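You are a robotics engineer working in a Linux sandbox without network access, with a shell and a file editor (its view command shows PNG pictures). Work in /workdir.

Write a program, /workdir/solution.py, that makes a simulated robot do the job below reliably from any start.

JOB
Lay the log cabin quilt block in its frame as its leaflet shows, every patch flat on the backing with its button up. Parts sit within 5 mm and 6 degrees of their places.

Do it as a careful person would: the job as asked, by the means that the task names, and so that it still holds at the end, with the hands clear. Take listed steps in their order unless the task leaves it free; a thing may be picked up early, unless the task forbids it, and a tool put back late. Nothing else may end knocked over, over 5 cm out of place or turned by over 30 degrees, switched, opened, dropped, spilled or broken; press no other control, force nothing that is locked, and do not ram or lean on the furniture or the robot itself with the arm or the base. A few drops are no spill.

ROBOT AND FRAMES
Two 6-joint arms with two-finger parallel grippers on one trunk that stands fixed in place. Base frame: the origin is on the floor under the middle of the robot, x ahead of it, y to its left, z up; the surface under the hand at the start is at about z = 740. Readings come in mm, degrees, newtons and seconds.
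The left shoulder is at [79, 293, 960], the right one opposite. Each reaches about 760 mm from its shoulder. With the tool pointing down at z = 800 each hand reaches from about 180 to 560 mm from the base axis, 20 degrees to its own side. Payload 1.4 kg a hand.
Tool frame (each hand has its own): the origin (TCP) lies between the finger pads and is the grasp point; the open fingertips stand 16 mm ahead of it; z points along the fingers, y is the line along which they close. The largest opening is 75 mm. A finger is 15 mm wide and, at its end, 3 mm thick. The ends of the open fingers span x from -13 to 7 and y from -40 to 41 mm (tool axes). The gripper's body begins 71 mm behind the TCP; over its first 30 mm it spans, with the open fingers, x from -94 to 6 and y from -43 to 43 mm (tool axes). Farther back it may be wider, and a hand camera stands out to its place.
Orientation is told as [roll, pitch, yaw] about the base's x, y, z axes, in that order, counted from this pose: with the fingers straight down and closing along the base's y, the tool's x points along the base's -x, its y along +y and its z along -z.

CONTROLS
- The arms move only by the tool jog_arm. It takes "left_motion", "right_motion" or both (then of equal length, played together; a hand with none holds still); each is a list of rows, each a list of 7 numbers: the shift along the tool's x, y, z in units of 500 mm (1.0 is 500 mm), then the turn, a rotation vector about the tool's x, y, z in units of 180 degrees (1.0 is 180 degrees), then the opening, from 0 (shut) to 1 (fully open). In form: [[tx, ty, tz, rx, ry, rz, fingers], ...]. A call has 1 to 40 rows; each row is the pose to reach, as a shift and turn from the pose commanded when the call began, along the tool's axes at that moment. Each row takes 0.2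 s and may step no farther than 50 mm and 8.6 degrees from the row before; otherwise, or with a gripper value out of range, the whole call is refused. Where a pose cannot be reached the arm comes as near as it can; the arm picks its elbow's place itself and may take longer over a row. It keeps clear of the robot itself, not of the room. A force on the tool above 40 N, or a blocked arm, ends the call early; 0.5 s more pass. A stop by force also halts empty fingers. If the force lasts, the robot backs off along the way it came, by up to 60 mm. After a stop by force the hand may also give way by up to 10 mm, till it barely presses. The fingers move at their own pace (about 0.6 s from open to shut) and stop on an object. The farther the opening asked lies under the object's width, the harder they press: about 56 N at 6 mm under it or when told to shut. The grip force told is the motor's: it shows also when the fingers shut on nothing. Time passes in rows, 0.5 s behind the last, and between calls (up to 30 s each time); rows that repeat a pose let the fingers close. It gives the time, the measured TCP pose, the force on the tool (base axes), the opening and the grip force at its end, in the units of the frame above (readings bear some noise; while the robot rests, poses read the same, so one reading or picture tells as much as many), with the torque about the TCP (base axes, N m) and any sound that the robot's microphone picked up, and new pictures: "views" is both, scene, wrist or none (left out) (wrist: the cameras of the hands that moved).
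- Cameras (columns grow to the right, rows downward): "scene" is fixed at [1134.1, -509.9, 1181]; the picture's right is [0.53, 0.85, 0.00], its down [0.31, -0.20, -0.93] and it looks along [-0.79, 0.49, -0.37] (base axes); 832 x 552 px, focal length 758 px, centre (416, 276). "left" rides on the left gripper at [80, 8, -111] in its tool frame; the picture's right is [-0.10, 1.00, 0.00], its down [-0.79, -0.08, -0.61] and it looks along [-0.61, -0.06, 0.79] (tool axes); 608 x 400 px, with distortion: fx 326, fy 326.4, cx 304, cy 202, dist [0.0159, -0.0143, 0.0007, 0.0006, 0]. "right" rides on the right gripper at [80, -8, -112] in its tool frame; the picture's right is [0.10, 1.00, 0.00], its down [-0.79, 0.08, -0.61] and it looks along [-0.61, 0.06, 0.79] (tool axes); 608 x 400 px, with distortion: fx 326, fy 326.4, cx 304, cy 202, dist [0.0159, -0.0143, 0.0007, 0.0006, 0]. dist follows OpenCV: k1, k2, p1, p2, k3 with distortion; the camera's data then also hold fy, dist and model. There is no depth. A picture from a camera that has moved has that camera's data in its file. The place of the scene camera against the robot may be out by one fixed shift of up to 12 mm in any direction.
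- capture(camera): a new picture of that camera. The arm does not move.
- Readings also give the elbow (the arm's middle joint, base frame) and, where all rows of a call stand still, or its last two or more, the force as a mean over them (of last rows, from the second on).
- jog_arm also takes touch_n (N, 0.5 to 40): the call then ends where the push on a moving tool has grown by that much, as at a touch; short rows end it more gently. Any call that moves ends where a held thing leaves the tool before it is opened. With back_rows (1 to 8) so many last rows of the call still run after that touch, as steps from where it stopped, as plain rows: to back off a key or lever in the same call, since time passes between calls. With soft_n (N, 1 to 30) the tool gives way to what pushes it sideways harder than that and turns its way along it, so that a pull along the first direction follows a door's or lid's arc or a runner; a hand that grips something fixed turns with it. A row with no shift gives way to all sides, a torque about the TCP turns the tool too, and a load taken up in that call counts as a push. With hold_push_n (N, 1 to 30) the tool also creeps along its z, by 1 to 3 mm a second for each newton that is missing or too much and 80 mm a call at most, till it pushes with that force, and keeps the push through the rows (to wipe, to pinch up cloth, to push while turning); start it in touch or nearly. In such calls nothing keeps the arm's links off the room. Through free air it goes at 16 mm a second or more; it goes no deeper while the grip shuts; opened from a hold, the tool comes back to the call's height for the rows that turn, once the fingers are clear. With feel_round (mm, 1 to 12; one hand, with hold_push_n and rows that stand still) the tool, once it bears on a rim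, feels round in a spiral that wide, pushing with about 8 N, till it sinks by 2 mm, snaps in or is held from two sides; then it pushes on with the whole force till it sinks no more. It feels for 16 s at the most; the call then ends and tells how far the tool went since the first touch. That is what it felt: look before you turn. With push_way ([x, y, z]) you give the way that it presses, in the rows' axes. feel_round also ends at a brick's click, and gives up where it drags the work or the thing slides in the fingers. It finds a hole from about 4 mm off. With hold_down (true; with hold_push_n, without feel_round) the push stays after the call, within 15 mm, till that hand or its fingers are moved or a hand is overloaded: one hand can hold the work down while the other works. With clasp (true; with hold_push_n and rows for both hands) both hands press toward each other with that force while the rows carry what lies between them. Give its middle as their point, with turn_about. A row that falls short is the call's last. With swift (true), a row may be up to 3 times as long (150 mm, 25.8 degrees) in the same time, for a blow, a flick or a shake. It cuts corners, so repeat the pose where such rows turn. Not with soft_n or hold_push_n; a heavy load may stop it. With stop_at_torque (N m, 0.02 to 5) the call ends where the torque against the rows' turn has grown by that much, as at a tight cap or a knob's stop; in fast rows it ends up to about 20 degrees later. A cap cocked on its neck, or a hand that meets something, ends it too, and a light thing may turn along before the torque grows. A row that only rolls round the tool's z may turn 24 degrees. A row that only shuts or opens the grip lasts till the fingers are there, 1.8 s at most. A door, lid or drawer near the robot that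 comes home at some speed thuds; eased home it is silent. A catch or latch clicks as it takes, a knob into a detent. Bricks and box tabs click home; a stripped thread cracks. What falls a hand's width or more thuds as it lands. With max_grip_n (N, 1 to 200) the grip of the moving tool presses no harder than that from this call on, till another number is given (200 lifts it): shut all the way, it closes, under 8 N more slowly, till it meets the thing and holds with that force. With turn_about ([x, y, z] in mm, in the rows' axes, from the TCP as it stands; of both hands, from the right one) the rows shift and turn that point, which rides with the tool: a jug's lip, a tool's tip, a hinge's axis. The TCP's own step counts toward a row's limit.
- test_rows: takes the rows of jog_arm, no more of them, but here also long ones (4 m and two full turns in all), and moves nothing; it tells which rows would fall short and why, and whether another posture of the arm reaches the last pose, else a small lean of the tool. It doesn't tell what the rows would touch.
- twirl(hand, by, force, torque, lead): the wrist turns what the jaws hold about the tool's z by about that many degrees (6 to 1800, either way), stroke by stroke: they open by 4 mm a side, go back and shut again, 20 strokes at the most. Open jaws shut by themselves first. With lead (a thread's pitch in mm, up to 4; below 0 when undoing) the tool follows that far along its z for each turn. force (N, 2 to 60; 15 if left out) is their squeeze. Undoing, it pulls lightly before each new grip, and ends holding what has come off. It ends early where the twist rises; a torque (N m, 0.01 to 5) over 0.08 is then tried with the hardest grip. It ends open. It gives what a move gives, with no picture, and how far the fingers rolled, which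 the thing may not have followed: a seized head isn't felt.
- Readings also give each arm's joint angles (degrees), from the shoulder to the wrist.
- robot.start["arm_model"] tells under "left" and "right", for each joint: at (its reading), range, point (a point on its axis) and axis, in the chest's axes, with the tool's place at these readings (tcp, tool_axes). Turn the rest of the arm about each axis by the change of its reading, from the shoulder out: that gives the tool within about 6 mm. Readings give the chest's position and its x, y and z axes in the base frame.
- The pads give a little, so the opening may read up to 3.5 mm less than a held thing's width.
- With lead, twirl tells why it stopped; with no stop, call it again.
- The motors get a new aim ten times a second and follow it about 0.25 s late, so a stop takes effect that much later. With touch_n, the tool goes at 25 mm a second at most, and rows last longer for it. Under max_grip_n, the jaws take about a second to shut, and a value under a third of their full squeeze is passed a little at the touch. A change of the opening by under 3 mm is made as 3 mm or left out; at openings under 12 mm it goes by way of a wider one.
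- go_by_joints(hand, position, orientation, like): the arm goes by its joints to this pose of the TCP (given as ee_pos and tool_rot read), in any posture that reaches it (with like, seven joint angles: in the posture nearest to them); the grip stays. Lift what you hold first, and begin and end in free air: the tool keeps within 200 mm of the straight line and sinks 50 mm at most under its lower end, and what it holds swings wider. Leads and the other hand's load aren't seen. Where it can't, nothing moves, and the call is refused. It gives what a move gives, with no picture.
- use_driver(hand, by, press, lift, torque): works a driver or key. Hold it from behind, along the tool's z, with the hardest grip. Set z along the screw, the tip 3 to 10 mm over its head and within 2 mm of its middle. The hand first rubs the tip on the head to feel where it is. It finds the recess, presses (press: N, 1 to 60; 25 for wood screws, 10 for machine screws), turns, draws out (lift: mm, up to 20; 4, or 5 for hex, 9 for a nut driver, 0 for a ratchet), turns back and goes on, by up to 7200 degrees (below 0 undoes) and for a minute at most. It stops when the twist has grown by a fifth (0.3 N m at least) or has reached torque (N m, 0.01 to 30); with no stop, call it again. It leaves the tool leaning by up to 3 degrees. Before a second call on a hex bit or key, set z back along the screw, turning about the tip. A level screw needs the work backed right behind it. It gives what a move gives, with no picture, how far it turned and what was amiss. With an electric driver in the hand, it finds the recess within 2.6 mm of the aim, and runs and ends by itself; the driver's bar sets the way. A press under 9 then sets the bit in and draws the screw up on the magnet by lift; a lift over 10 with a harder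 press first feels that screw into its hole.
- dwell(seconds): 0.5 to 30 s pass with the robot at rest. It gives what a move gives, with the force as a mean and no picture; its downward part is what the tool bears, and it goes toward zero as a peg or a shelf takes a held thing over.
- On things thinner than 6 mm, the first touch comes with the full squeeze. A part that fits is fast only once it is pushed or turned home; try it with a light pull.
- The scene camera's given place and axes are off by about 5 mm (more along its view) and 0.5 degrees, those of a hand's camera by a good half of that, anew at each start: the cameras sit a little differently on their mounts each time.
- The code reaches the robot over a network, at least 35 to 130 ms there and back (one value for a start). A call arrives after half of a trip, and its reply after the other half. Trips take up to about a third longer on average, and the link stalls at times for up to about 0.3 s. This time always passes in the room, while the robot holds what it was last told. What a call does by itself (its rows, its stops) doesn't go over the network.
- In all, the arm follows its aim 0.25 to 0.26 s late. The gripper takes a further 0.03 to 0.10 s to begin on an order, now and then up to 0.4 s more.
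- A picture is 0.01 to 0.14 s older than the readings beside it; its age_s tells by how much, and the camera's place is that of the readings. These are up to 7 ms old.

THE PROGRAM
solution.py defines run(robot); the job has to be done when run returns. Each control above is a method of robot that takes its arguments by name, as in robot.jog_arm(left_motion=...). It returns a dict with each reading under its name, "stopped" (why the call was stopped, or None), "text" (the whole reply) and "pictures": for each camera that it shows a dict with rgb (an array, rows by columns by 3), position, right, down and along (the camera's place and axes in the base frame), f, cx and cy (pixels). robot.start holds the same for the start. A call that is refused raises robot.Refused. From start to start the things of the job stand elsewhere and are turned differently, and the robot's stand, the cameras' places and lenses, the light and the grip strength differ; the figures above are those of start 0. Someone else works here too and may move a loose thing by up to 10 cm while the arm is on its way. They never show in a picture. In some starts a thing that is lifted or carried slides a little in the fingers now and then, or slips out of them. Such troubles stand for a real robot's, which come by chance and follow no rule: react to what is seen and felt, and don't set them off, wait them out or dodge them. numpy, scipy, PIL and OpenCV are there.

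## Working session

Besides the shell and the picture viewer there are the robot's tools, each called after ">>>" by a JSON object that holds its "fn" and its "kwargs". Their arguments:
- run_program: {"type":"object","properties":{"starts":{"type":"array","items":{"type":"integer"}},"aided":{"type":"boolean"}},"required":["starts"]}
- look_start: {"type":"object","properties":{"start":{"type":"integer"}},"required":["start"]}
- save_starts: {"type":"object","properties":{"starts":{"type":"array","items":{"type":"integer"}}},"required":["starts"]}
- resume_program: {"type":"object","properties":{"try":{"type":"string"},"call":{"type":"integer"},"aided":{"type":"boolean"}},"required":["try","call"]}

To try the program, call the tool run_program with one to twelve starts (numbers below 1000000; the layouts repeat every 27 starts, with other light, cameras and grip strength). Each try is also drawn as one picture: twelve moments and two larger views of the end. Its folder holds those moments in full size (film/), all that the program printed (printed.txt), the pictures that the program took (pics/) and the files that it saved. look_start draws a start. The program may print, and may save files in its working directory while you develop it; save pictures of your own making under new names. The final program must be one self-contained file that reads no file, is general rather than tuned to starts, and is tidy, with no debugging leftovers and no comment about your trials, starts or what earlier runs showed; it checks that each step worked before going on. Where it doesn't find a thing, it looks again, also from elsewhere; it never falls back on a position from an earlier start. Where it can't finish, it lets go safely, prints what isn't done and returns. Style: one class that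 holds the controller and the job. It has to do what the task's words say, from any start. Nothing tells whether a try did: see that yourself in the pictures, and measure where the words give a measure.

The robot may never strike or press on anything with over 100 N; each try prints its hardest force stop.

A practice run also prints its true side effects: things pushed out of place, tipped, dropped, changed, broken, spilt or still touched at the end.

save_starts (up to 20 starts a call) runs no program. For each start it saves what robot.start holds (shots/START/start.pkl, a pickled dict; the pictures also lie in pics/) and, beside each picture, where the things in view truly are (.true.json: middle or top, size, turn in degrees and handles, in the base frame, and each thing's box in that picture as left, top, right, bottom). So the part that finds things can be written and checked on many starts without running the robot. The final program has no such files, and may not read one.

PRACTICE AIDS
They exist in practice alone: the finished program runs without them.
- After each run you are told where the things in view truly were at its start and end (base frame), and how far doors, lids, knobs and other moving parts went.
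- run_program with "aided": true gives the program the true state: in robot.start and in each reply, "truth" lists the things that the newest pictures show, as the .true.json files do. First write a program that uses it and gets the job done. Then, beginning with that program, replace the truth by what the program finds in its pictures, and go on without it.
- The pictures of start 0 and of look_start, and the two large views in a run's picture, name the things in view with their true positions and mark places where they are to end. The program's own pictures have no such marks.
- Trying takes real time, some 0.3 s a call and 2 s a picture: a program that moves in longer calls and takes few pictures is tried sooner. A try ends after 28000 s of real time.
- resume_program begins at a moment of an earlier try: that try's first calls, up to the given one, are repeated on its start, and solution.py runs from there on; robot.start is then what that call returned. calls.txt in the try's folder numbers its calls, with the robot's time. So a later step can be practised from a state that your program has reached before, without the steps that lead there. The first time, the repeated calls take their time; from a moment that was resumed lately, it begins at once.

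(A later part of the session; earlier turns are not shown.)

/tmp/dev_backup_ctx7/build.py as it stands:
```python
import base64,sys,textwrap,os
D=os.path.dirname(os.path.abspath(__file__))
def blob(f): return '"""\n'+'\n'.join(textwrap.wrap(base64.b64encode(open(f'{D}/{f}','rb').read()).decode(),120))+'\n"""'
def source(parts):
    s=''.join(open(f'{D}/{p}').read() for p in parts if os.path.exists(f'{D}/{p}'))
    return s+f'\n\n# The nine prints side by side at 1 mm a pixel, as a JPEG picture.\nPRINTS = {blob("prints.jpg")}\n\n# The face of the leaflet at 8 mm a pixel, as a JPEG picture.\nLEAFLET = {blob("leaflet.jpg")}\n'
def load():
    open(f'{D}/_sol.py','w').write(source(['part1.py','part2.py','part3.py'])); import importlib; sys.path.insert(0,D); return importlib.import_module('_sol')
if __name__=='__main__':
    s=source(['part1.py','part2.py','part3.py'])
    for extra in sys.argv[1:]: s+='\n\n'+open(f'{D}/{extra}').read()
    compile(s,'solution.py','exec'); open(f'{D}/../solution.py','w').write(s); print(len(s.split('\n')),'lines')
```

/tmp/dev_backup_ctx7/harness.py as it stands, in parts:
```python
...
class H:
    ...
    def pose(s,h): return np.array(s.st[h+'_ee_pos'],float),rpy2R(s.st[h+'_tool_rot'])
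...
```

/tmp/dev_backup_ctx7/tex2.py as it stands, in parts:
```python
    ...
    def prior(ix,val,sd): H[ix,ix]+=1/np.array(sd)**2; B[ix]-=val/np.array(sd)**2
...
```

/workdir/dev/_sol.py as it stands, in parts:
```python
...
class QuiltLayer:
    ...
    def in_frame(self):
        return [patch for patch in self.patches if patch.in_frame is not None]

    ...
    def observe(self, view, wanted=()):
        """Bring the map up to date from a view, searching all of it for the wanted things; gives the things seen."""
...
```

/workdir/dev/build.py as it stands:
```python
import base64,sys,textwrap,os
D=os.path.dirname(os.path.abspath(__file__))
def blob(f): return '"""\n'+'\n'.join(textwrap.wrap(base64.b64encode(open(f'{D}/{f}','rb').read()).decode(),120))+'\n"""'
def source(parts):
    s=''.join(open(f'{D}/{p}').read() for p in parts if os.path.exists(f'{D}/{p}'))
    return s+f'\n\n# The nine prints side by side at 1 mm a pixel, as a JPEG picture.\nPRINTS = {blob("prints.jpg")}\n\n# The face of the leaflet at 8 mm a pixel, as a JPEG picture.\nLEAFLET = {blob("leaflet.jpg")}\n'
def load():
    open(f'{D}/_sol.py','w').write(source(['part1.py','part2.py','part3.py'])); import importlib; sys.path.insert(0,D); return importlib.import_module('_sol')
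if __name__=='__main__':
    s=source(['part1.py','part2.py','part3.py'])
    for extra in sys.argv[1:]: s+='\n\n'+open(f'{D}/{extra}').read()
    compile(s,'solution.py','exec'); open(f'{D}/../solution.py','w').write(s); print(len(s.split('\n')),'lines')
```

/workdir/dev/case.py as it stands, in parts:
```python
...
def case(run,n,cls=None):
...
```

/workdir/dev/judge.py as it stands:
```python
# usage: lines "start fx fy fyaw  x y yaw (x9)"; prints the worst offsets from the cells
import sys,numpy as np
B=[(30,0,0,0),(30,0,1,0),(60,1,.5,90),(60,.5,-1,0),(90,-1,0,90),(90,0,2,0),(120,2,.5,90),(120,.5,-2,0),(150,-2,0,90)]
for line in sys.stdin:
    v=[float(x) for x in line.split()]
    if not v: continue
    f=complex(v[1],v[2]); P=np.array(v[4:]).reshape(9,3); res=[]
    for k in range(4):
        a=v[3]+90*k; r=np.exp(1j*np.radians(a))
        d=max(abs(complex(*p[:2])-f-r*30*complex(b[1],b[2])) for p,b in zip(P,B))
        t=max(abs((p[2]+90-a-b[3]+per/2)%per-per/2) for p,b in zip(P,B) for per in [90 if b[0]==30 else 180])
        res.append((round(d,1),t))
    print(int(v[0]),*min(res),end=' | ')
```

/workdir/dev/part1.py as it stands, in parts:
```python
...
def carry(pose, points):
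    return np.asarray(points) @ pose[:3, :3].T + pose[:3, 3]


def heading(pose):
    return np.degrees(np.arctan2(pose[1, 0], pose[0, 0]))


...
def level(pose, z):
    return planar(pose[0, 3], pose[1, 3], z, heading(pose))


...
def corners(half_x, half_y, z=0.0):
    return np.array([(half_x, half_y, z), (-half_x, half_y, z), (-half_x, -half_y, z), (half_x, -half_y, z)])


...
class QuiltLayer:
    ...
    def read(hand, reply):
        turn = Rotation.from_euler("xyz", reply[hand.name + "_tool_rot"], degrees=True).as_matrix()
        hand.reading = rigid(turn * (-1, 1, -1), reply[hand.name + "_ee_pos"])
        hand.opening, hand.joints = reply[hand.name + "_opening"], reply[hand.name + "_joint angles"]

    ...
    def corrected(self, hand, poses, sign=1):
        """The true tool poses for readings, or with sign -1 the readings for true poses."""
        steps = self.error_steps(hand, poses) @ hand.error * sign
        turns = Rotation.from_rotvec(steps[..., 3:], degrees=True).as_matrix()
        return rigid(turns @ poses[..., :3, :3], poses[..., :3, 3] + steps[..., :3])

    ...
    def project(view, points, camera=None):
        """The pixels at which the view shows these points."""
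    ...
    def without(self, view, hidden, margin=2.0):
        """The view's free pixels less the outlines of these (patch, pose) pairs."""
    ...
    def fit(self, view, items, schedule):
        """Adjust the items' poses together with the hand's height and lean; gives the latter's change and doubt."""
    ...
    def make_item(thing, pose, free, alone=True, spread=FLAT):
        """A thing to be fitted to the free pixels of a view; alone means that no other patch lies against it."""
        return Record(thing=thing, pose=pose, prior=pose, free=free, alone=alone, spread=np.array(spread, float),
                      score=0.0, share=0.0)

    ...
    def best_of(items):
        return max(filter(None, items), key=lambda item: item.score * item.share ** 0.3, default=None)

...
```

```bash
cd /workdir/dev && cat > j40.txt <<'E'
4024 400 -204 -88 400 -204 92 370 -205 -178 384 -175 -88 429 -188 2 400 -234 92 340 -205 -178 383 -145 92 459 -187 -178 403 -264 -88
4025 458 -248 165 458 -248 -15 429 -240 -15 451 -215 75 490 -241 165 450 -276 75 400 -232 165 459 -186 -105 520 -248 -15 443 -305 -105
4026 464 207 -147 464 208 -57 448 232 -57 481 236 -147 493 191 123 439 192 33 432 258 -57 506 253 -147 510 166 -57 414 175 33
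4040 503 -265 176 504 -265 85 475 -262 85 491 -234 -95 535 -252 -5 502 -294 -95 445 -259 -5 493 -204 86 565 -254 -4 498 -324 86
4027 496 -122 73 496 -122 -17 468 -113 -107 490 -90 -107 529 -116 163 487 -150 73 439 -104 -17 499 -60 73 558 -125 -17 479 -180 -107
4038 363 -264 99 363 -264 99 358 -235 9 389 -244 9 382 -291 99 333 -268 -171 354 -204 -81 420 -239 9 387 -320 99 304 -273 9
4052 457 -264 166 456 -263 166 428 -256 76 449 -231 -104 489 -256 166 449 -292 76 398 -248 166 456 -201 -104 518 -263 -14 442 -321 -104
4032 426 47 -94 426 48 -93 428 77 87 457 61 -3 439 17 -93 397 50 -3 430 108 -93 487 59 176 438 -13 -94 367 51 -3
4033 469 -161 93 469 -161 93 467 -132 -87 498 -144 3 486 -190 -87 440 -162 -177 466 -101 93 528 -142 -177 488 -219 -87 410 -165 -177
4034 445 -196 125 445 -195 124 429 -171 124 461 -166 -146 474 -211 -56 421 -212 34 412 -146 -56 486 -149 34 492 -236 -56 395 -229 34
4050 449 -209 22 449 -209 -68 438 -182 22 471 -184 -158 474 -231 112 422 -220 22 428 -153 -68 499 -172 22 486 -258 112 394 -232 22
E
python judge.py < j40.txt; echo; ls ../runs/040_start4024 ../runs/040_start4024/pics | head -20; ls ../runs/040_start4024/pics | wc -l; head -c 1200 ../runs/040_start4024/calls.txt; grep -c "frame was not" ../runs/03[5-9]_*/printed.txt ../runs/040*/printed.txt | grep -v ":0"
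```

```text
4024 1.1 0.0 | 4025 1.1 0.0 | 4026 1.4 0.0 | 4040 2.6 1.0 | 4027 1.2 0.0 | 4038 1.4 0.0 | 4052 1.7 0.0 | 4032 1.5 1.0 | 4033 1.4 0.0 | 4034 1.7 1.0 | 4050 1.5 0.0 | 
../runs/040_start4024:
calls.txt
film
film.png
pics
printed.txt
solution.py

../runs/040_start4024/pics:
000_left.json
000_left.png
000_right.json
000_right.png
000_scene.json
000_scene.png
007_right.json
007_right.png
009_right.json
009_right.png
012_right.json
208
1 3.8 s jog_arm
2 5.1 s jog_arm
3 8.7 s jog_arm
4 12.7 s jog_arm
5 13.5 s jog_arm
6 16.0 s jog_arm
7 16.8 s jog_arm
8 19.5 s jog_arm
9 20.3 s jog_arm
10 23.1 s jog_arm
11 23.9 s jog_arm
12 26.8 s jog_arm
13 27.6 s jog_arm
14 30.3 s jog_arm
15 31.2 s jog_arm
16 51.2 s jog_arm
17 57.5 s jog_arm
18 58.3 s jog_arm
19 61.5 s jog_arm
20 62.3 s jog_arm
21 65.0 s jog_arm
22 65.9 s jog_arm
23 73.2 s jog_arm
24 77.9 s jog_arm
25 78.8 s jog_arm
26 81.1 s jog_arm
27 82.0 s jog_arm
28 84.1 s jog_arm
29 85.8 s jog_arm
30 87.4 s jog_arm
31 88.3 s jog_arm
32 93.5 s jog_arm
33 94.4 s jog_arm
34 97.7 s jog_arm
35 99.4 s jog_arm
36 101.0 s jog_arm
37 101.9 s jog_arm
38 106.8 s jog_arm
39 107.6 s jog_arm
40 110.1 s jog_arm
41 110.9 s jog_arm
42 113.2 s jog_arm
43 114.9 s jog_arm
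44 116.7 s jog_arm
45 117.5 s jog_arm
46 122.7 s jog_arm
47 123.5 s jog_arm
48 126.5 s jog_arm
49 127.9 s jog_arm
50 129.8 s jog_arm
51 130.6 s jog_arm
52 137.0 s jog_arm
53 137.8 s jog_arm
54 141.0 s jog_arm
55 141.8 s jog_arm
56 144.7 s jog_arm
57 146.3 s jog_arm
58 147.9 s jog_arm
59 148.8 s jog_arm
60 154.8 s jog_arm
61 156.6 s jog_arm
62 157.5 s jog_arm
63 160.9 s jog_arm
64 162.5 s jog_arm
65 164.2 s jog_arm
66 165.0 s j../runs/037_start3016/printed.txt:2
../runs/038_start4006/printed.txt:1
../runs/039_start4021/printed.txt:1
../runs/040_start4024/printed.txt:4
```

View /workdir/runs/040_start4024/film.png

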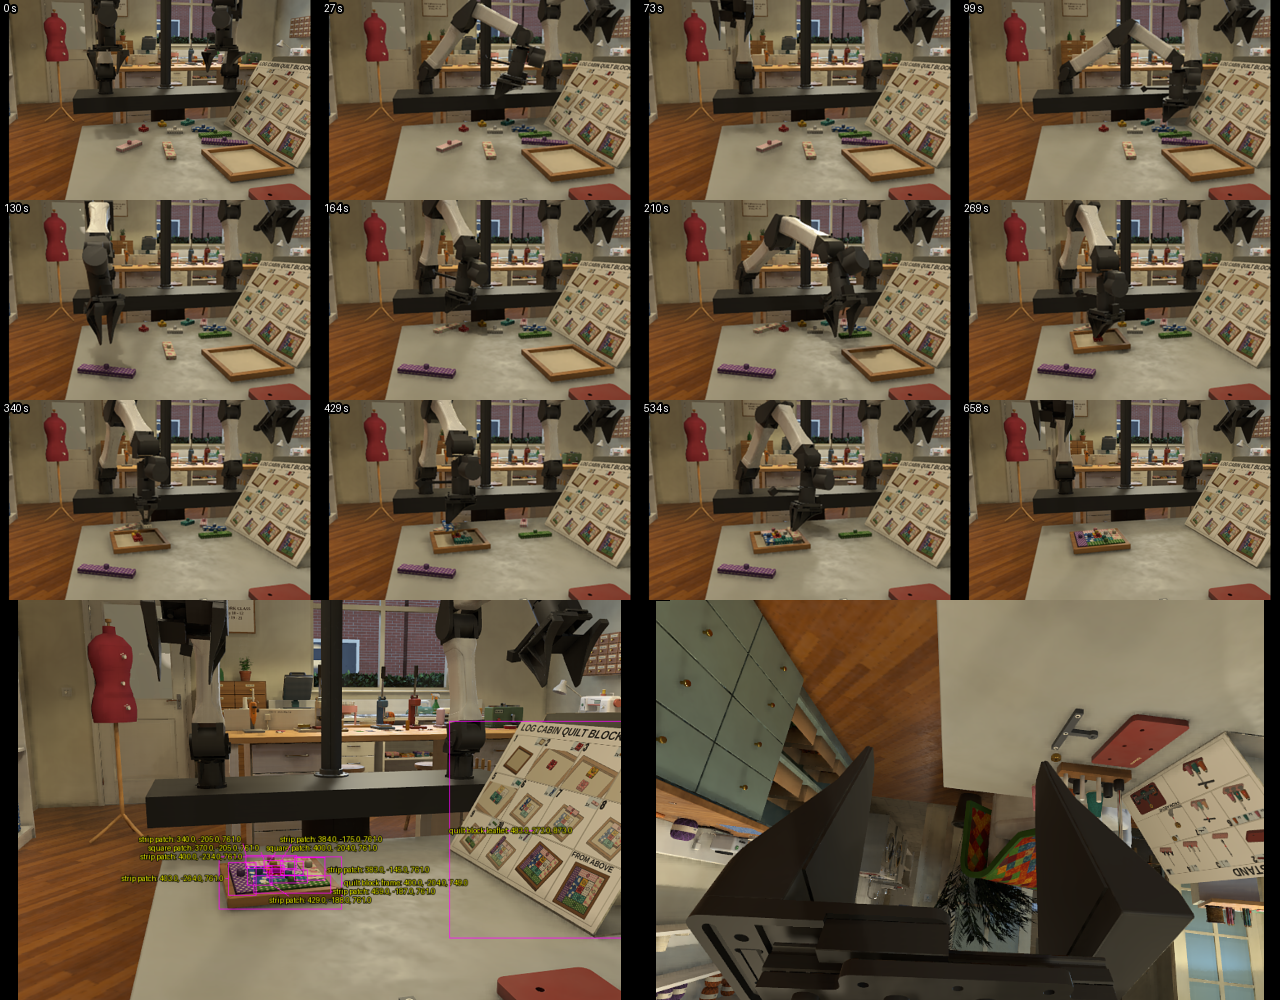

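```bash
cd /workdir/runs/040_start4024 && awk '$2>160 && $2<262' calls.txt | tr '\n' ';' | sed 's/ s jog_arm//g'; echo; python - <<'E'
import json,glob,cv2,numpy as np
T={int(l.split()[0]):float(l.split()[1]) for l in open('calls.txt')}
ims=[]
for f in sorted(glob.glob('pics/*_right.png')):
    n=int(f[5:8])
    if n and 172<T[n]<256:
        j=json.load(open(f[:-3]+'json')); print(n,T[n],np.round(j['position']),np.round(j['along'],2))
        im=cv2.resize(cv2.imread(f),(380,250)); cv2.putText(im,f'{n} {T[n]:.0f}s',(5,18),0,0.6,(0,255,255),2); ims.append(im)
while len(ims)%4: ims.append(0*ims[0])
cv2.imwrite('/tmp/m4024.png',np.vstack([np.hstack(ims[i:i+4]) for i in range(0,len(ims),4)]))
E
```

```text
63 160.9;64 162.5;65 164.2;66 165.0;67 171.5;68 172.3;69 175.2;70 176.0;71 180.2;72 181.1;73 185.1;74 186.0;75 190.9;76 191.7;77 194.9;78 195.8;79 199.6;80 200.5;81 204.1;82 204.9;83 209.7;84 210.7;85 212.9;86 213.8;87 215.4;88 216.2;89 218.0;90 219.8;91 226.3;92 227.3;93 229.0;94 230.8;95 234.2;96 235.0;97 239.3;98 240.2;99 243.0;100 243.8;101 246.3;102 248.0;103 249.8;104 250.7;105 254.2;106 255.0;107 260.6;108 261.5;
70 176.0 [500. -76. 953.] [ 0.08 -0.41 -0.91]
72 181.1 [498. -74. 914.] [ 0.1  -0.43 -0.9 ]
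77 194.9 [498. -77. 950.] [ 0.07 -0.43 -0.9 ]
81 204.1 [ 230. -268.  952.] [ 0.17  0.34 -0.92]
86 213.8 [ 228. -273.  957.] [ 0.19  0.36 -0.91]
88 216.2 [445. -44. 881.] [ 0.91  0.11 -0.4 ]
91 226.3 [ 378. -101.  985.] [ 0.72  0.51 -0.48]
93 229.0 [456. -33. 869.] [ 0.95  0.02 -0.32]
96 235.0 [ 452. -206.  980.] [ 0.5   0.73 -0.46]
98 240.2 [456. -29. 852.] [ 0.97 -0.   -0.26]
101 246.3 [348. -66. 980.] [ 0.79  0.37 -0.49]
103 249.8 [458. -38. 865.] [ 0.95  0.02 -0.32]
105 254.2 [285. -91. 983.] [ 0.83  0.39 -0.4 ]Traceback (most recent call last):
  File "<stdin>", line 6, in <module>
KeyError: 280
```

View /tmp/m4024.png

```text
The path /tmp/m4024.png does not exist. Please provide a valid path.
```

```bash
cd /workdir/runs/040_start4024 && python - <<'E'
import json,glob,cv2,numpy as np
ims=[]
for f in sorted(glob.glob('pics/*_right.png')):
    n=int(f[5:8])
    if 70<=n<=108:
        im=cv2.resize(cv2.imread(f),(380,250)); cv2.putText(im,f'{n}',(5,18),0,0.6,(0,255,255),2); ims.append(im)
while len(ims)%4: ims.append(0*ims[0])
cv2.imwrite('/tmp/m4024.png',np.vstack([np.hstack(ims[i:i+4]) for i in range(0,len(ims),4)]))
E
ls pics | grep right.png | tr '\n' ' ' | sed 's/_right.png//g'
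```

```text
000 007 009 012 014 017 019 033 036 041 044 049 052 054 059 062 067 070 072 077 081 086 088 091 093 096 098 101 103 105 108 110 112 121 124 126 130 133 135 138 143 145 147 152 154 156 159 162 166 169 171 175 177 180 183 188 190 192 196 199 201 204 209 211 213 215 219 222 224 227 231 234 236 240 242 245 249 253 255 258 262 264 266 271 275 278 280 285 288 290 294 299 301 303 307 309 312 316 320 
```

View /tmp/m4024.png

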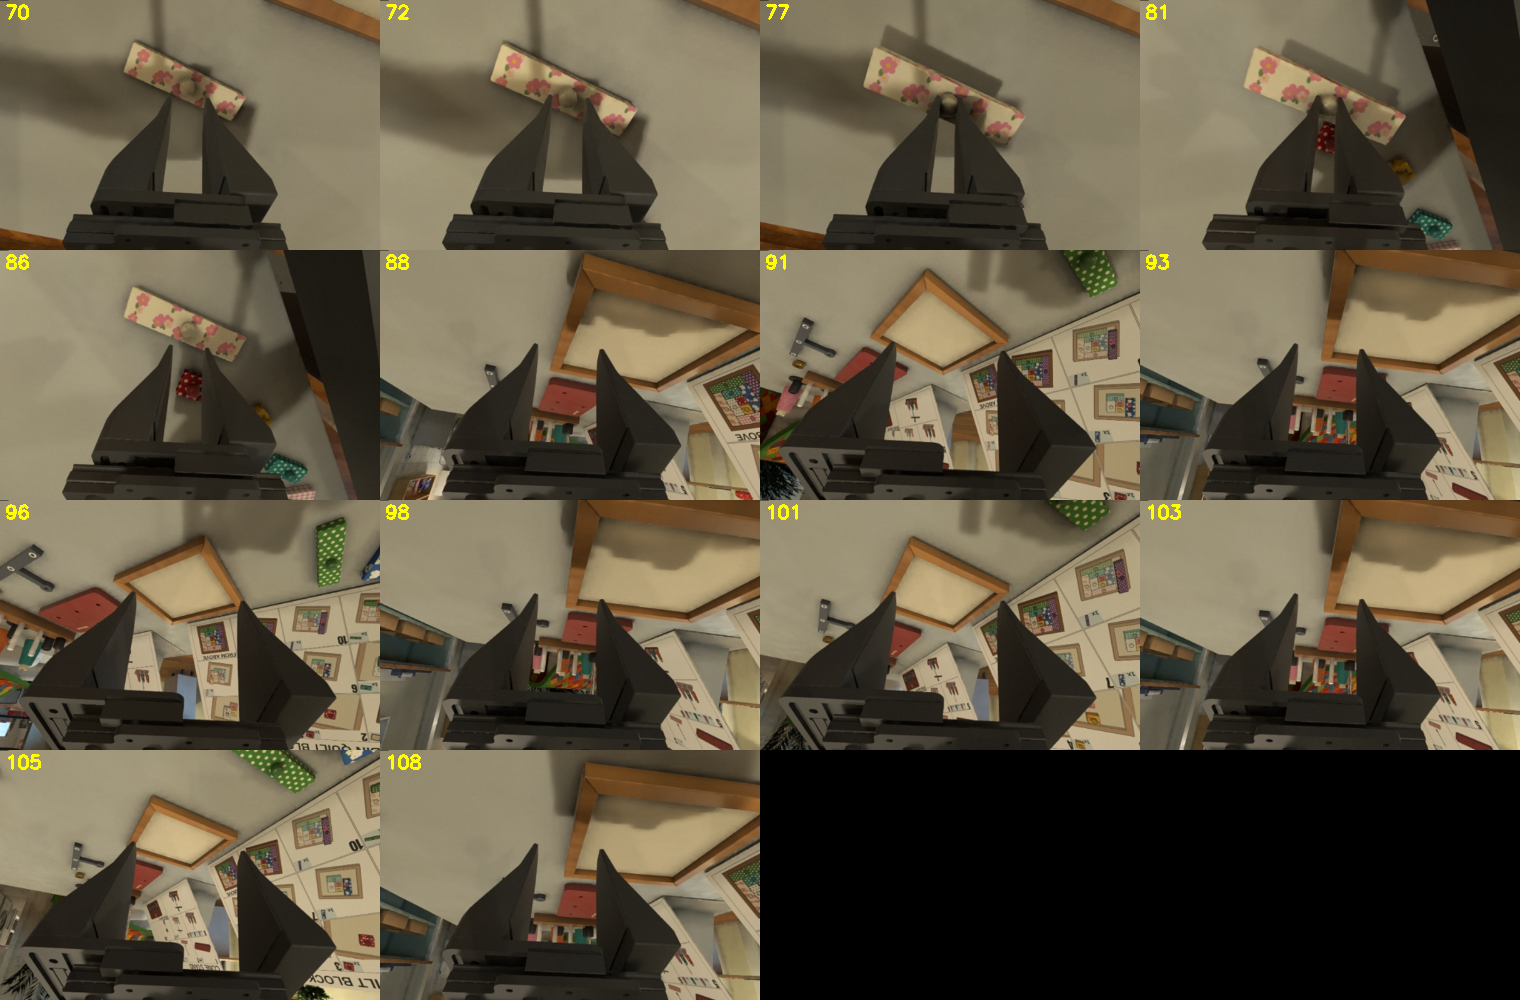

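```bash
cd /workdir && cat dev/case.py; python dev/build.py debug.py; grep -n -B3 -A2 "frame was not" runs/037_start3016/trace.txt | cut -c1-190
```

```text
import sys,pickle,glob,numpy as np,cv2
sys.path.insert(0,'/workdir/dev')
import build,show; S=build.load()
from vis import grid
from types import SimpleNamespace as NS
np.set_printoptions(precision=2,suppress=True,linewidth=200)
_c={}
def data(run):
    if run not in _c:
        d=glob.glob(f'/workdir/runs/{run}*')[0]; _c.clear(); _c[run]=(*show.load(d),pickle.load(open(d+'/states.pkl','rb')))
    return _c[run]
def case(run,n,cls=None):
    start,log,states=data(run); q=(cls or S.QuiltLayer)(NS(start=start)); st,name,wanted=pickle.loads(states[n])
    fresh=[p.print for p in q.patches]
    for p,f in zip(st['patches'],fresh):
        p.print=max((np.ascontiguousarray(np.rot90(f,r)) for r in range(0,4,p.period//90)),key=lambda a:-abs(a-p.print).sum())
        p.blur=S.SQUARE_BLUR if p.length==30 else S.BLUR
    st['frame'].blur=S.BLUR; st['frame'].half=st['frame'].half_width=S.RIM_OUT
    for p in st['patches']: p.half_width=S.WIDTH/2
    for h in st["hands"]: h.refused=[]; h.drift=getattr(h,"drift",np.zeros(3))
    vars(q).update(st); hand=[h for h in q.hands if h.name==name][0]
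    view=q.make_view(show.pic(log,n),hand)
    return q,hand,view,[t for t in q.things() if t.name in wanted]
def big(im,k=6): return cv2.resize(np.uint8(np.clip(im[...,::-1]*150,0,255)),None,fx=k,fy=k,interpolation=cv2.INTER_NEAREST)
1857 lines
22-49 look r [234 -94 823] e[ 1.  -0.9  2.8] op12.3 pu,wh,pi,cr held[-2.  -1.2 19.2]  0.8s
23-53 look r [230 -94 829] e[ 0.6 -0.9  2.7] op23.2 re,wh,pi,cr,pu purple patch@[-9.7  1.2 75.7] 2.6s
24-56 look l [593  57 821] e[ 2.9  2.5 -6.7] op44.0  frame[703.  130.7] 87.6 0.3s
25:56 FAIL RuntimeError: the frame was not where expected ['bring_frame', 'approach', 'expect']
26-56 RECOVER
27-58 look l [495 178 922] e[ 4.7  2.4 -7.1] op75.0 fr frame[683. 128.] 86.2 0.9s
28-58 PLACE [ 495. -180.] 86.24439099891461
29-61 look r [593  54 825] e[ 0.6 -0.9  2.7] op44.2  frame[714.8 151.6] 84.2 0.1s
30:61 FAIL RuntimeError: the frame was not where expected ['bring_frame', 'approach', 'expect']
31-61 RECOVER
32-63 look r [511 -38 931] e[ 2.8 -1.1  2.9] op75.0 ye,fr frame[688.5 129.3] 84.2 1.2s
```

>>> {"fn": "run_program", "kwargs": {"starts": [4024,4006]}}

```text
start 4024: the program ran to its end; ended at 624 s after 265 calls; force stops 0; side effects: none; picture: runs/041_start4024/film.png
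truly, at the start (base frame, mm): quilt block frame middle [633.0, 58.0, 749.0], turned -88.0 degrees; square patch middle [276.0, -166.0, 753.0], turned 128.0 degrees; square patch middle [229.0, -81.0, 753.0], turned -173.0 degrees; strip patch middle [324.0, -53.0, 753.0], turned -15.0 degrees; strip patch middle [225.0, 30.0, 753.0], turned 32.0 degrees; strip patch middle [331.0, 59.0, 753.0], turned -14.0 degrees; strip patch middle [446.0, -239.0, 753.0], turned -143.0 degrees; strip patch middle [508.0, -124.0, 753.0], turned -97.0 degrees; strip patch middle [401.0, 77.0, 753.0], turned 1.0 degrees; strip patch middle [481.0, 74.0, 753.0], turned -25.0 degrees; quilt block leaflet middle [483.0, 270.0, 873.0], turned 1.0 degrees
truly, at the end (base frame, mm): quilt block frame middle [402.0, -218.0, 749.0], turned -88.0 degrees; square patch middle [402.0, -217.0, 761.0], turned -179.0 degrees; square patch middle [372.0, -218.0, 761.0], turned 91.0 degrees; strip patch middle [386.0, -188.0, 761.0], turned -89.0 degrees; strip patch middle [431.0, -202.0, 761.0], turned 1.0 degrees; strip patch middle [402.0, -247.0, 761.0], turned 91.0 degrees; strip patch middle [342.0, -218.0, 761.0], turned -179.0 degrees; strip patch middle [385.0, -158.0, 761.0], turned 91.0 degrees; strip patch middle [461.0, -200.0, 761.0], turned -178.0 degrees; strip patch middle [404.0, -278.0, 761.0], turned -88.0 degrees; quilt block leaflet middle [482.0, 273.0, 873.0], turned 0.0 degrees
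Trying again: the frame was not where expected.
The block is laid.
265 calls 517 s

start 4006: the program ran to its end; ended at 705 s after 302 calls; force stops 0; side effects: none; picture: runs/041_start4006/film.png
truly, at the start (base frame, mm): quilt block frame middle [639.0, 107.0, 749.0], turned 90.0 degrees; square patch middle [431.0, 226.0, 753.0], turned 130.0 degrees; square patch middle [439.0, -154.0, 753.0], turned -95.0 degrees; strip patch middle [391.0, 105.0, 753.0], turned 10.0 degrees; strip patch middle [280.0, 128.0, 753.0], turned -25.0 degrees; strip patch middle [303.0, -146.0, 753.0], turned 172.0 degrees; strip patch middle [556.0, -79.0, 753.0], turned 67.0 degrees; strip patch middle [310.0, 3.0, 753.0], turned -128.0 degrees; strip patch middle [237.0, 328.0, 753.0], turned -171.0 degrees; strip patch middle [459.0, 73.0, 753.0], turned -166.0 degrees; quilt block leaflet middle [532.0, 373.0, 873.0], turned 0.0 degrees
truly, at the end (base frame, mm): quilt block frame middle [468.0, -165.0, 749.0], turned 93.0 degrees; square patch middle [469.0, -164.0, 761.0], turned 93.0 degrees; square patch middle [468.0, -135.0, 761.0], turned -87.0 degrees; strip patch middle [498.0, -147.0, 761.0], turned 3.0 degrees; strip patch middle [486.0, -193.0, 761.0], turned -87.0 degrees; strip patch middle [440.0, -165.0, 761.0], turned -177.0 degrees; strip patch middle [466.0, -104.0, 761.0], turned 93.0 degrees; strip patch middle [528.0, -146.0, 761.0], turned -177.0 degrees; strip patch middle [487.0, -223.0, 761.0], turned -87.0 degrees; strip patch middle [410.0, -168.0, 761.0], turned 3.0 degrees; quilt block leaflet middle [532.0, 373.0, 873.0], turned 0.0 degrees
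Trying again: the fingers missed the red patch.
The block is laid.
302 calls 595 s
```

```bash
cd /workdir && sed -n 1,62p runs/041_start4024/trace.txt | cut -c1-175; cat dev/t_bound.py | head -40
```

```text
15 look r [ 499 -147  925] e[ 0.8 -1.5 -1.3] op75.2 cr,pu,fr 4.9s
15 look r [ 446 -222  896] e[ 1.7 -1.1 -1.2] op75.2 pi 3.0s
15 look r [ 321 -262  887] e[ 4.6  0.7 -1.4] op75.2 re,ye,wh,pi,gr 2.7s
15 look r [ 237 -184  880] e[ 5.   0.7 -1.4] op75.2 re 0.7s
15 look r [236 -25 880] e[-0.1  0.9 -1.3] op75.2 ye,wh,te,bl teal patch@[-64.1  34.2 115.6] blue patch@[-137.   -44.8   96.4] 1.7s
15 look r [346 -54 895] e[ 0.6  0.2 -1. ] op75.2 wh,te 0.6s
22 look l [240 216 880] e[0. 0. 0.] op75.2  0.0s
22 look l [373 145 888] e[ 1.1 -0.1 -0.1] op75.2 te,bl,gr,pu 1.3s
22 look l [472 109 919] e[ 1.7  0.1 -0.4] op75.2 pu,fr 0.5s
22 MAP [('fr', 639, 58, 93), ('re', 275, -176, -148), ('ye', 218, -86, -89), ('wh', 321, -53, 69), ('te', 227, 24, 124), ('bl', 330, 56, 77), ('pi', 447, -255, -59), ('cr', 51
22 PLACE [ 420. -225.] 93.47540688281545
22 ASIDE pink patch
25 look r [ 445 -253  826] e[ 2.   0.2 -1.3] op24.0 pi pink patch@[-7.3 12.6 73.1] 0.3s
27 look r [ 445 -238  788] e[ 1.5  0.1 -1.1] op24.0 pi pink patch@[ 1.9 -0.2 35.1] 0.3s
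31 look r [ 442 -238  824] e[ 1.5  0.1 -1.1] op12.4 pi held[ 1.2 -1.2 18. ]  0.0s
33 look r [242  89 822] e[-2.2 -0.4 -0.7] op12.4 pi,bl,gr held[ 1.3 -1.2 17.9]  0.6s
37 look r [242  89 824] e[-3.  -0.6 -0.6] op23.6 bl,pi,gr pink patch@[ 0.1 -1.  71.1] 1.0s
37 ASIDE purple patch
39 look r [466  67 826] e[-2.2 -2.7  0.6] op23.6 pu purple patch@[22.1  2.9 71.9] 0.4s
41 look r [477  73 790] e[-2.2 -3.   1. ] op23.6 pu purple patch@[15.6 -0.5 33.8] 0.4s
45 look r [462  70 823] e[-2.2 -3.   1. ] op12.4 pu held[ 7.  -1.1 17.2]  0.0s
47 look r [ 593 -314  826] e[-2.2 -3.   1. ] op12.4 pu held[ 7.  -1.1 17.3]  0.0s
51 look r [ 593 -314  829] e[ 1.1 -3.3 -1. ] op23.2 pu purple patch@[25.  -5.1 74.5] 0.3s
51 ASIDE cream patch
53 look r [ 513 -129  826] e[ 3.6 -1.7 -1.3] op23.2 cr cream patch@[-12.5  -2.3  72.3] 0.9s
55 look r [ 512 -128  788] e[ 2.7 -1.3 -1.8] op23.2 cr cream patch@[-4.7 -0.8 34.5] 0.9s
59 look r [ 511 -132  824] e[ 2.7 -1.3 -1.8] op12.4 cr held[ 0.1 -1.4 19.6]  0.3s
62 look r [ 251 -222  822] e[ 2.2 -1.2 -1.8] op12.4 cr,ye held[ 0.2 -1.2 19.5]  0.4s
66 look r [ 251 -224  830] e[ 2.4  0.5 -1.3] op22.4 re,cr cream patch@[-7.8 -2.1 76.8] 0.5s
68 look r [570 -27 826] e[ 2.4  0.5 -1.3] op43.6  frame[658.   79.2] 87.5 0.1s
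68 FAIL RuntimeError: the frame was not where expected ['bring_frame', 'approach', 'expect']
68 RECOVER
70 look r [457   4 917] e[ 2. -2. -0.] op74.4 fr frame[638.7  44.9] 86.4 0.3s
70 PLACE [ 405. -225.] 86.42718002420496
72 look r [550 -29 829] e[ 3.8 -2.3 -3.1] op43.6 fr frame[635.   48.8] 86.8 0.1s
74 look r [549 -10 786] e[ 4.  -2.2 -3.3] op43.6 fr frame[632.9  53.6] 86.9 0.1s
76 look r [546  -4 786] e[ 3.8 -2.3 -3.3] op43.6 fr frame[632.5  53.4] 86.8 0.1s
84 look r [ 378 -224  871] e[ 5.3 -0.5 -1.8] op75.2 fr frame[ 400.7 -226.2] 85.5 0.3s
84 LAY red patch right tilt 0 yaw -90
86 look r [ 278 -174  822] e[ 4.2  0.2 -1.9] op24.0 re,cr,fr red patch@[ 0.9  2.9 69.5] 0.7s
88 look r [ 280 -169  784] e[ 2.2 -0.1 -1.5] op24.0 re,wh,cr red patch@[ 0.3 -2.7 30.8] 0.7s
92 look r [ 279 -168  828] e[ 2.9 -0.4 -1.6] op12.8 re,wh,cr,fr held[ 0.3 -1.  17.1]  0.3s
94 look r [ 398 -236  824] e[ 3.8  0.  -1.4] op12.4 re,fr held[ 0.4 -1.1 17.2] cell[-16.9   6.   45.9   0.4  -0.2  -1.2] 0.1s
96 look r [ 404 -219  797] e[ 3.4  0.1 -1.3] op12.4 re,fr held[ 0.4 -1.1 17.2] cell[-1.4 -1.9 18.8  0.1 -0.1 -0.2] 0.1s
97 PRESS 1
99 look r [ 403 -218  781] e[ 3.1  0.1 -1.2] op12.4 re,fr held[ 0.3 -1.1 17.3] cell[-1.  -1.   2.1 -0.2 -0.  -0.3] 0.1s
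103 look r [ 375 -215  868] e[ 3.6  0.7 -1.3] op75.2 re,wh,fr frame[ 398.7 -222.7] 85.8 0.4s
103 block re[-0.8 -1.7 -0.4] 
103 LAY yellow patch right tilt 10 yaw -50
105 look r [245 -87 826] e[ 2.4  0.4 -1.2] op24.4 ye,te yellow patch@[ 1.6 16.6 74.5] 0.7s
107 look r [225 -83 788] e[ 2.2  0.4 -1.2] op24.4 ye yellow patch@[-2.5 -0.8 35. ] 0.3s
111 look r [229 -81 829] e[ 1.5  0.4 -1.1] op12.8 ye,te held[-0.6 -1.1 18.2]  0.3s
113 look r [ 376 -240  827] e[ 3.8  0.7 -1.9] op12.8 ye,re,fr held[-0.6 -1.1 18.3] cell[-17.7   0.4  47.3  -0.4  -0.1   1.2] 0.2s
115 look r [ 374 -224  798] e[ 3.4  0.7 -2. ] op12.8 ye,re,fr held[-0.7 -1.  18.3] cell[-2.1  1.5 18.9 -0.   0.1 -0.1] 0.3s
116 PRESS 1
118 look r [ 377 -223  781] e[ 3.7  0.6 -1.9] op12.8 ye,re,fr held[-0.9 -1.  18.3] cell[-1.3 -0.8  2.  -0.4 -0.1  0.2] 0.3s
122 look r [ 378 -220  869] e[ 3.9  1.1 -1.4] op74.8 re,ye,wh,fr frame[ 399.7 -221.6] 85.8 0.2s
122 block re[-1.1 -1.7 -0.7] ye[-0.6 -1.9 -0.4] 
122 LAY white patch right tilt 0 yaw -180
124 look r [337 -50 823] e[ 0.5  0.5 -1.1] op24.0 wh white patch@[10.4 17.5 70.2] 0.7s
126 look r [318 -55 788] e[-0.1 -0.3 -0.5] op24.0 wh,te white patch@[ 2.6 -0.9 35.3] 0.4s
128 look r [315 -60 782] e[-0.4 -0.4 -0.6] op24.0 wh,te white patch@[-1.6 -4.  29.3] 0.3s
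from case import *
for run in sys.argv[1:]:
    start,log,states=data(run); q=S.QuiltLayer(NS(start=start))
    for i,(n,kw,r) in enumerate(log):
        if 'text' in r:
            h=q.hands['left_motion' in kw]; q.read(h,r); P=h.reading; B=S.HAND_BALLS
            x,y,z=(S.carry(P,B[:,:3])-h.base).T
            pl=np.hypot(np.maximum(x-S.PLATE_FRONT,0),np.maximum(abs(z+S.PLATE_DROP)-S.PLATE_HALF,0))-B[:,3]; sh=np.linalg.norm([x,y,np.minimum(z+60,0)],axis=0)-S.SHOULDER-B[:,3]
            print(run[-4:],i+1,'plate %.0f ball %d'%(pl.min(),pl.argmin()),'shoulder %.0f ball %d'%(sh.min(),sh.argmin()),'joints %.0f'%q.posture(h,P)[1],'body' if 'body' in r['text'] else 'other')
```

```bash
cd /workdir/dev && cat > t_fr.py <<'E'
from case import *
from numpy.linalg import inv,norm
class Q(S.QuiltLayer):
    def confirm(s,view,item):
        if item.thing is not s.frame: return super().confirm(view,item)
        g=item.pose.copy(); change,_=s.fit(view,[item],(4,3,2,1.5,1,1))
        item.prior,item.pose=S.level(item.pose,item.prior[2,3]),view.camera@item.in_camera
        m=change@inv(view.hand.doubt+np.diag([4,1,1]))@change
        print('  guess',g[:2,3],round(S.heading(g),1),'->',item.prior[:2,3],round(S.heading(item.prior),1),'change',change,'maha %.1f score %.2f share %.2f'%(m,item.score,item.share),'sd',np.sqrt(np.diag(view.hand.doubt)))
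        return item if item.score>0.68 and item.share>0.25 and m<16 else None
    def match_block(s,*a):
        r=super().match_block(*a); print('  block %.2f'%r[0],r[1][:2,3],round(S.heading(r[1]),1),'reach',a[2]); return r
ims=[]
for a in sys.argv[1:]:
    run,n=a.split(':'); q,h,v,w=case(run,int(n),Q); print(a,'map',q.frame.pose[:2,3],round(S.heading(q.frame.pose),1),'err',h.error,'cam',v.camera[:3,3])
    seen=q.observe(v,w); print('  seen',[x.name for x in seen])
    im=np.ascontiguousarray(v.raw[...,::-1])
    for half,z in ((S.RIM_OUT,S.RIM_TOP),(S.RIM_IN,S.RIM_TOP)):
        cv2.polylines(im,[np.int32(q.project(v,S.carry(q.frame.pose,S.corners(half,half,z))))],True,(255,255,0),1)
    ims.append(im)
while len(ims)%2: ims.append(0*ims[0])
cv2.imwrite('/tmp/fr.png',np.vstack([np.hstack(ims[i:i+2]) for i in range(0,len(ims),2)]))
E
python t_fr.py 041_start4024:68 041_start4024:72 037_start3016:24 037_start3016:29; grep -l "frame was not" ../runs/0[23]*/trace.txt | head -30
```

```text
041_start4024:68 map [639.34  57.98] 93.5 err [ 2.42  0.48 -1.34] cam [447.88 -44.3  884.36]
  block 0.81 [657.96  79.18] 87.5 reach 30
  guess [657.96  79.18] 87.5 -> [650.82  76.08] 84.3 change [ 3.8  -0.04  1.62] maha 2.3 score 0.52 share 1.00 sd [3.72 0.96 1.05]
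  seen []
041_start4024:72 map [638.75  44.87] 86.4 err [ 1.98 -1.96 -0.01] cam [ 549.46 -155.8   873.06]
  block 0.73 [619.64  29.09] 81.8 reach 23
  guess [619.64  29.09] 81.8 -> [634.95  48.58] 86.8 change [ 1.84 -0.33 -3.08] maha 6.3 score 0.99 share 1.00 sd [3.79 0.86 0.84]
  seen ['frame']
../runs/023_start0/trace.txt
../runs/023_start22/trace.txt
../runs/031_start1035/trace.txt
../runs/037_start3016/trace.txtTraceback (most recent call last):
  File "/workdir/dev/t_fr.py", line 15, in <module>
    run,n=a.split(':'); q,h,v,w=case(run,int(n),Q); print(a,'map',q.frame.pose[:2,3],round(S.heading(q.frame.pose),1),'err',h.error,'cam',v.camera[:3,3])
                                ~~~~^^^^^^^^^^^^^^
  File "/workdir/dev/case.py", line 13, in case
    start,log,states=data(run); q=(cls or S.QuiltLayer)(NS(start=start)); st,name,wanted=pickle.loads(states[n])
                                                                                                      ~~~~~~^^^
KeyError: 24
```

View /tmp/fr.png

```text
The path /tmp/fr.png does not exist. Please provide a valid path.
```

```bash
cd /workdir/dev && grep -B1 "FAIL.*frame was not" ../runs/023_start0/trace.txt ../runs/023_start22/trace.txt ../runs/031_start1035/trace.txt | cut -c1-170; python t_fr.py 041_start4024:68 041_start4024:72 037_start3016:56 037_start3016:61
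```

```text
../runs/023_start0/trace.txt-67 look r [601 -22 825] e[0.9 0.9 2.5] op44.2  frame[664.4 111.9] 17.1 0.1s
../runs/023_start0/trace.txt:67 FAIL RuntimeError: the frame was not where expected ['bring_frame', 'approach', 'expect']
--
../runs/023_start22/trace.txt-146 look l [581 130 827] e[ 0.4  0.9 -0.5] op44.6  frame[678.4  54.8] 17.6 0.3s
../runs/023_start22/trace.txt:146 FAIL RuntimeError: the frame was not where expected ['bring_frame', 'approach', 'expect']
--
../runs/031_start1035/trace.txt-237 look r [482  44 823] e[ 5.4 -0.5 -4.8] op13.0 cr held[ 6.8 -1.2 17.8] cell[ 0.8  5.2 42.7 -6.3  0.5 -6.2] 0.3s
../runs/031_start1035/trace.txt:237 FAIL RuntimeError: the frame was not where expected ['lay', 'lay', 'check_load']
041_start4024:68 map [639.34  57.98] 93.5 err [ 2.42  0.48 -1.34] cam [447.88 -44.3  884.36]
  block 0.81 [657.96  79.18] 87.5 reach 30
  guess [657.96  79.18] 87.5 -> [650.82  76.08] 84.3 change [ 3.8  -0.04  1.62] maha 2.3 score 0.52 share 1.00 sd [3.72 0.96 1.05]
  seen []
041_start4024:72 map [638.75  44.87] 86.4 err [ 1.98 -1.96 -0.01] cam [ 549.46 -155.8   873.06]
  block 0.73 [619.64  29.09] 81.8 reach 23
  guess [619.64  29.09] 81.8 -> [634.95  48.58] 86.8 change [ 1.84 -0.33 -3.08] maha 6.3 score 0.99 share 1.00 sd [3.79 0.86 0.84]
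  seen ['frame']
037_start3016:56 map [687.56 127.72] 83.6 err [ 2.87  2.47 -6.75] cam [462.32  78.35 826.86]
  block 0.87 [703.04 130.73] 87.6 reach 30
  guess [703.04 130.73] 87.6 -> [694.2 127.2] 86.1 change [ 4.18 -1.11  0.84] maha 2.3 score 0.57 share 1.00 sd [3.44 0.84 0.87]
  seen []
037_start3016:61 map [682.99 127.96] 86.2 err [ 0.59 -0.91  2.71] cam [457.32  55.27 835.24]
  block 0.77 [714.85 151.55] 84.2 reach 30
  guess [714.85 151.55] 84.2 -> [694.35 145.33] 82.7 change [3.31 0.52 1.72] maha 2.6 score 0.49 share 1.00 sd [3.55 0.83 0.83]
  seen []
```

View /tmp/fr.png

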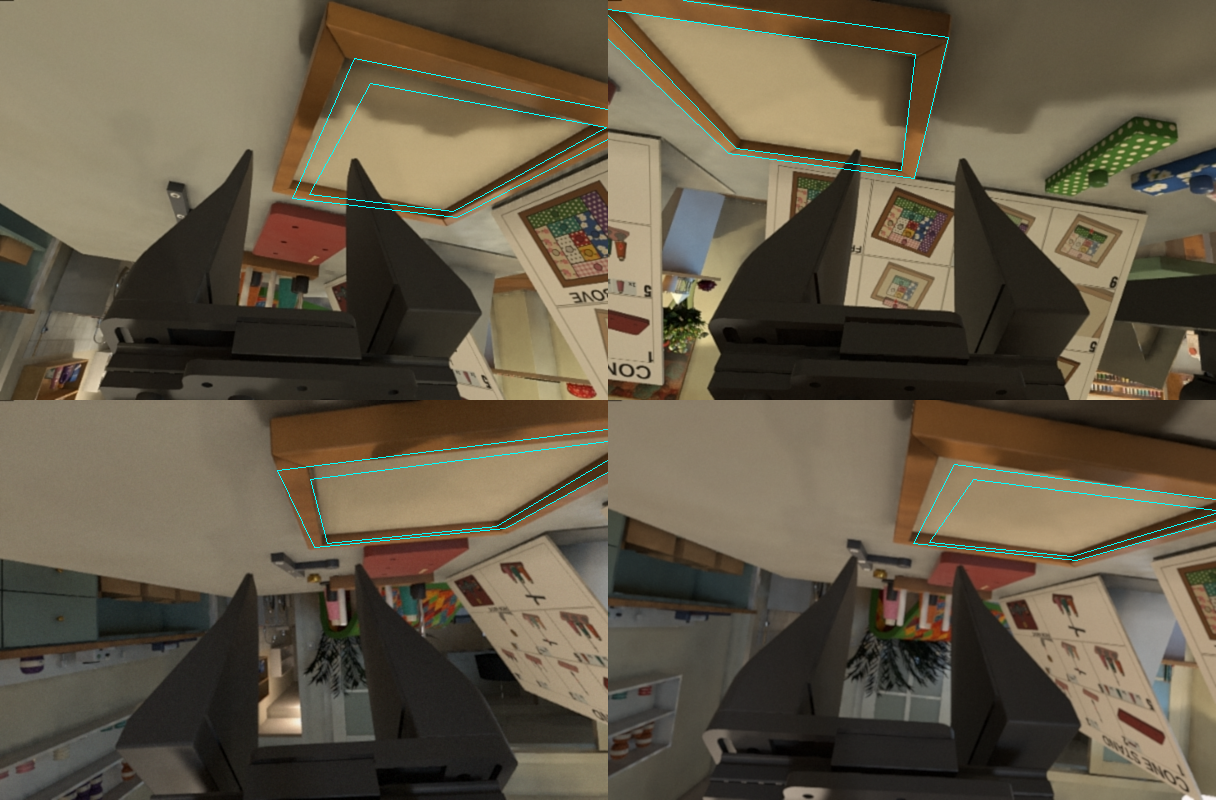

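```bash
cd /workdir/dev && cat > t_fr2.py <<'E'
import os; os.environ['OMP_NUM_THREADS']=os.environ['OPENBLAS_NUM_THREADS']='1'
from case import *
import re,copy,collections
from numpy.linalg import inv,norm
cv2.setNumThreads(1)
planar,level,heading,TABLE,BACKING=S.planar,S.level,S.heading,S.TABLE,S.BACKING
class Q(S.QuiltLayer):
    mode=''
    def track_frame(self, view, free, wanted):
        def measure(pose):
            beside = free & self.without(view, [(patch, pose @ patch.in_frame) for patch in self.in_frame()], 2.5)
            return self.confirm(view, self.make_item(self.frame, pose, beside))
        rough,rim=super().track_frame(view,free,wanted)
        if wanted and not rim and rough is not None:
            if 'pull' in self.mode:
                toward=(view.camera[:2,3]-rough[:2,3])/norm(view.camera[:2,3]-rough[:2,3])
                rim=self.best_of(measure(planar(*toward*d)@rough) for d in (-12,12,24,36))
            if 'map' in self.mode and not rim: rim=measure(self.frame.pose)
            if 'coarse' in self.mode and not rim:
                item=self.make_item(self.frame,rough,free,spread=(20,20,.2,.1,.1,8)); self.fit(view,[item],(16,12,8,6,4,3)); rim=measure(level(item.pose,TABLE+BACKING))
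            if 'again' in self.mode and not rim:
                item=self.make_item(self.frame,rough,free); self.fit(view,[item],(16,12,8,6,4,3,2,1.5,1,1)); item.prior,item.pose=level(item.pose,item.prior[2,3]),view.camera@item.in_camera
                rim=item if item.score>0.68 and item.share>0.25 else None
        return rim.pose if rim else rough, rim
def job(d):
    run=os.path.basename(d); L=open(d+'/trace.txt').read().split('\n'); out=[]
    ns=[int(l.split()[0]) for l in L if re.search(r'look . \[ *-?\d+ +-?\d+ +8[123]\d\].*op4[345]\.',l)]
    for n in ns:
        for k in range(4):
            res={}
            for mode in MODES:
                try: q,h,v,w=case(run+'/',n,Q) if False else case(run,n,Q)
                except Exception as e: return out
                r=np.random.default_rng(k+n); h.error=h.error+r.normal(size=3)*(3,1.2,1.2)*(k>0); q.frame.pose=planar(*r.normal(size=2)*8*(k>0))@q.frame.pose
                q.mode=mode; ok=q.frame in q.observe(v,w)
                tool=q.corrected(h,v.reading); X=inv(tool)@q.frame.pose
                rim=S.carry(X,S.corners(82,82)); near=rim[norm(rim,axis=1).argmin()]
                res[mode]=near if ok else None
                if ok and mode=='': res={m:near for m in MODES}; break
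            out.append((run,n,k,res))
    return out
MODES=['']+sys.argv[1:]
if __name__=='__main__':
    from multiprocessing import Pool
    D=[d for d in sorted(glob.glob('/workdir/runs/0[34]*')) if os.path.exists(d+'/states.pkl') and os.path.basename(d)[:3]>='035' and len(glob.glob(d+'*'))==1]
    with Pool(2) as p: R=sum(p.map(job,D,1),[])
    ref=collections.defaultdict(list)
    for run,n,k,res in R:
        if res[''] is not None: ref[run,n].append(res[''])
    for m in MODES:
        ok=[r for r in R if r[3][m] is not None]; new=[r for r in ok if r[3][''] is None]
        err=[norm(r[3][m]-np.median(ref[r[0],r[1]],0)) for r in (new if m else ok) if ref[r[0],r[1]]]
        print(m or 'now',len(ok),'of',len(R),'unperturbed misses',[(r[0][-4:],r[1]) for r in R if r[2]==0 and r[3][m] is None],'err',np.round(np.percentile(err,(50,90,100)),1) if err else '')
E
time python t_fr2.py pull map coarse again pull+map
```

```text
now 139 of 160 unperturbed misses [('3016', 56), ('3016', 61), ('4024', 68)] err [ 0.5  2.3 11.4]
pull 144 of 160 unperturbed misses [('4024', 68)] err [1.5 2.3 2.5]
map 141 of 160 unperturbed misses [('3016', 56), ('3016', 61), ('4024', 68)] err [12.1 12.1 12.1]
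coarse 140 of 160 unperturbed misses [('3016', 56), ('3016', 61), ('4024', 68)] err 
again 147 of 160 unperturbed misses [('3016', 61)] err [1.4 3.1 3.7]
pull+map 145 of 160 unperturbed misses [('4024', 68)] err [ 2.5 10.1 12.1]
real	0m37.751s
user	1m3.337s
sys	0m3.005s
```

```bash
cd /workdir/dev && python - <<'E'
s=open('t_fr2.py').read()
s=s.replace("        return rim.pose if rim else rough, rim\ndef job","""            if 'wide' in self.mode:
                _,pulls,top,grow=self.mode.split(':'); toward=(view.camera[:2,3]-rough[:2,3])/norm(view.camera[:2,3]-rough[:2,3]); items=[]
                view.hand.doubt=view.hand.doubt+np.diag([0,float(grow),float(grow)])**2
                for d in map(float,pulls.split(',')):
                    item=self.make_item(self.frame,planar(*toward*d)@rough,free); change,_=self.fit(view,[item],[c for c in (16,12,8,6,4,3,2,1.5,1,1) if c<=float(top)]); item.prior,item.pose=level(item.pose,item.prior[2,3]),view.camera@item.in_camera
                    items.append(item if item.score>0.68 and item.share>0.25 and change@inv(view.hand.doubt+np.diag([4,1,1]))@change<16 else None)
                rim=self.best_of(items)
        return rim.pose if rim else rough, rim\ndef job""")
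open('t_fr2.py','w').write(s)
E
time python t_fr2.py wide:0:16:0 wide:0:16:1.5 wide:0,15,30:16:0 wide:0,15,30:16:1.5 wide:0,15,30:8:0 wide:0,15,30:8:1.5 wide:0,15,30:4:1.5 wide:0,12,24,36:4:1.5 wide:-15,0,15,30,45:8:1.5
```

```text
now 139 of 160 unperturbed misses [('3016', 56), ('3016', 61), ('4024', 68)] err [ 0.5  2.3 11.4]
wide:0:16:0 147 of 160 unperturbed misses [('3016', 61)] err [1.4 3.1 3.7]
wide:0:16:1.5 150 of 160 unperturbed misses [] err [1.6 3.  3.2]
wide:0,15,30:16:0 148 of 160 unperturbed misses [('3016', 61)] err [1.7 3.3 3.8]
wide:0,15,30:16:1.5 150 of 160 unperturbed misses [] err [2.  3.2 3.3]
wide:0,15,30:8:0 148 of 160 unperturbed misses [] err [1.7 3.3 3.8]
wide:0,15,30:8:1.5 150 of 160 unperturbed misses [] err [1.9 3.2 3.3]
wide:0,15,30:4:1.5 146 of 160 unperturbed misses [('3016', 61)] err [0.6 2.7 3.2]
wide:0,12,24,36:4:1.5 146 of 160 unperturbed misses [('4024', 68)] err [0.8 3.5 4.2]
wide:-15,0,15,30,45:8:1.5 150 of 160 unperturbed misses [] err [2.  3.3 3.3]
real	0m53.337s
user	1m28.810s
sys	0m2.632s
```

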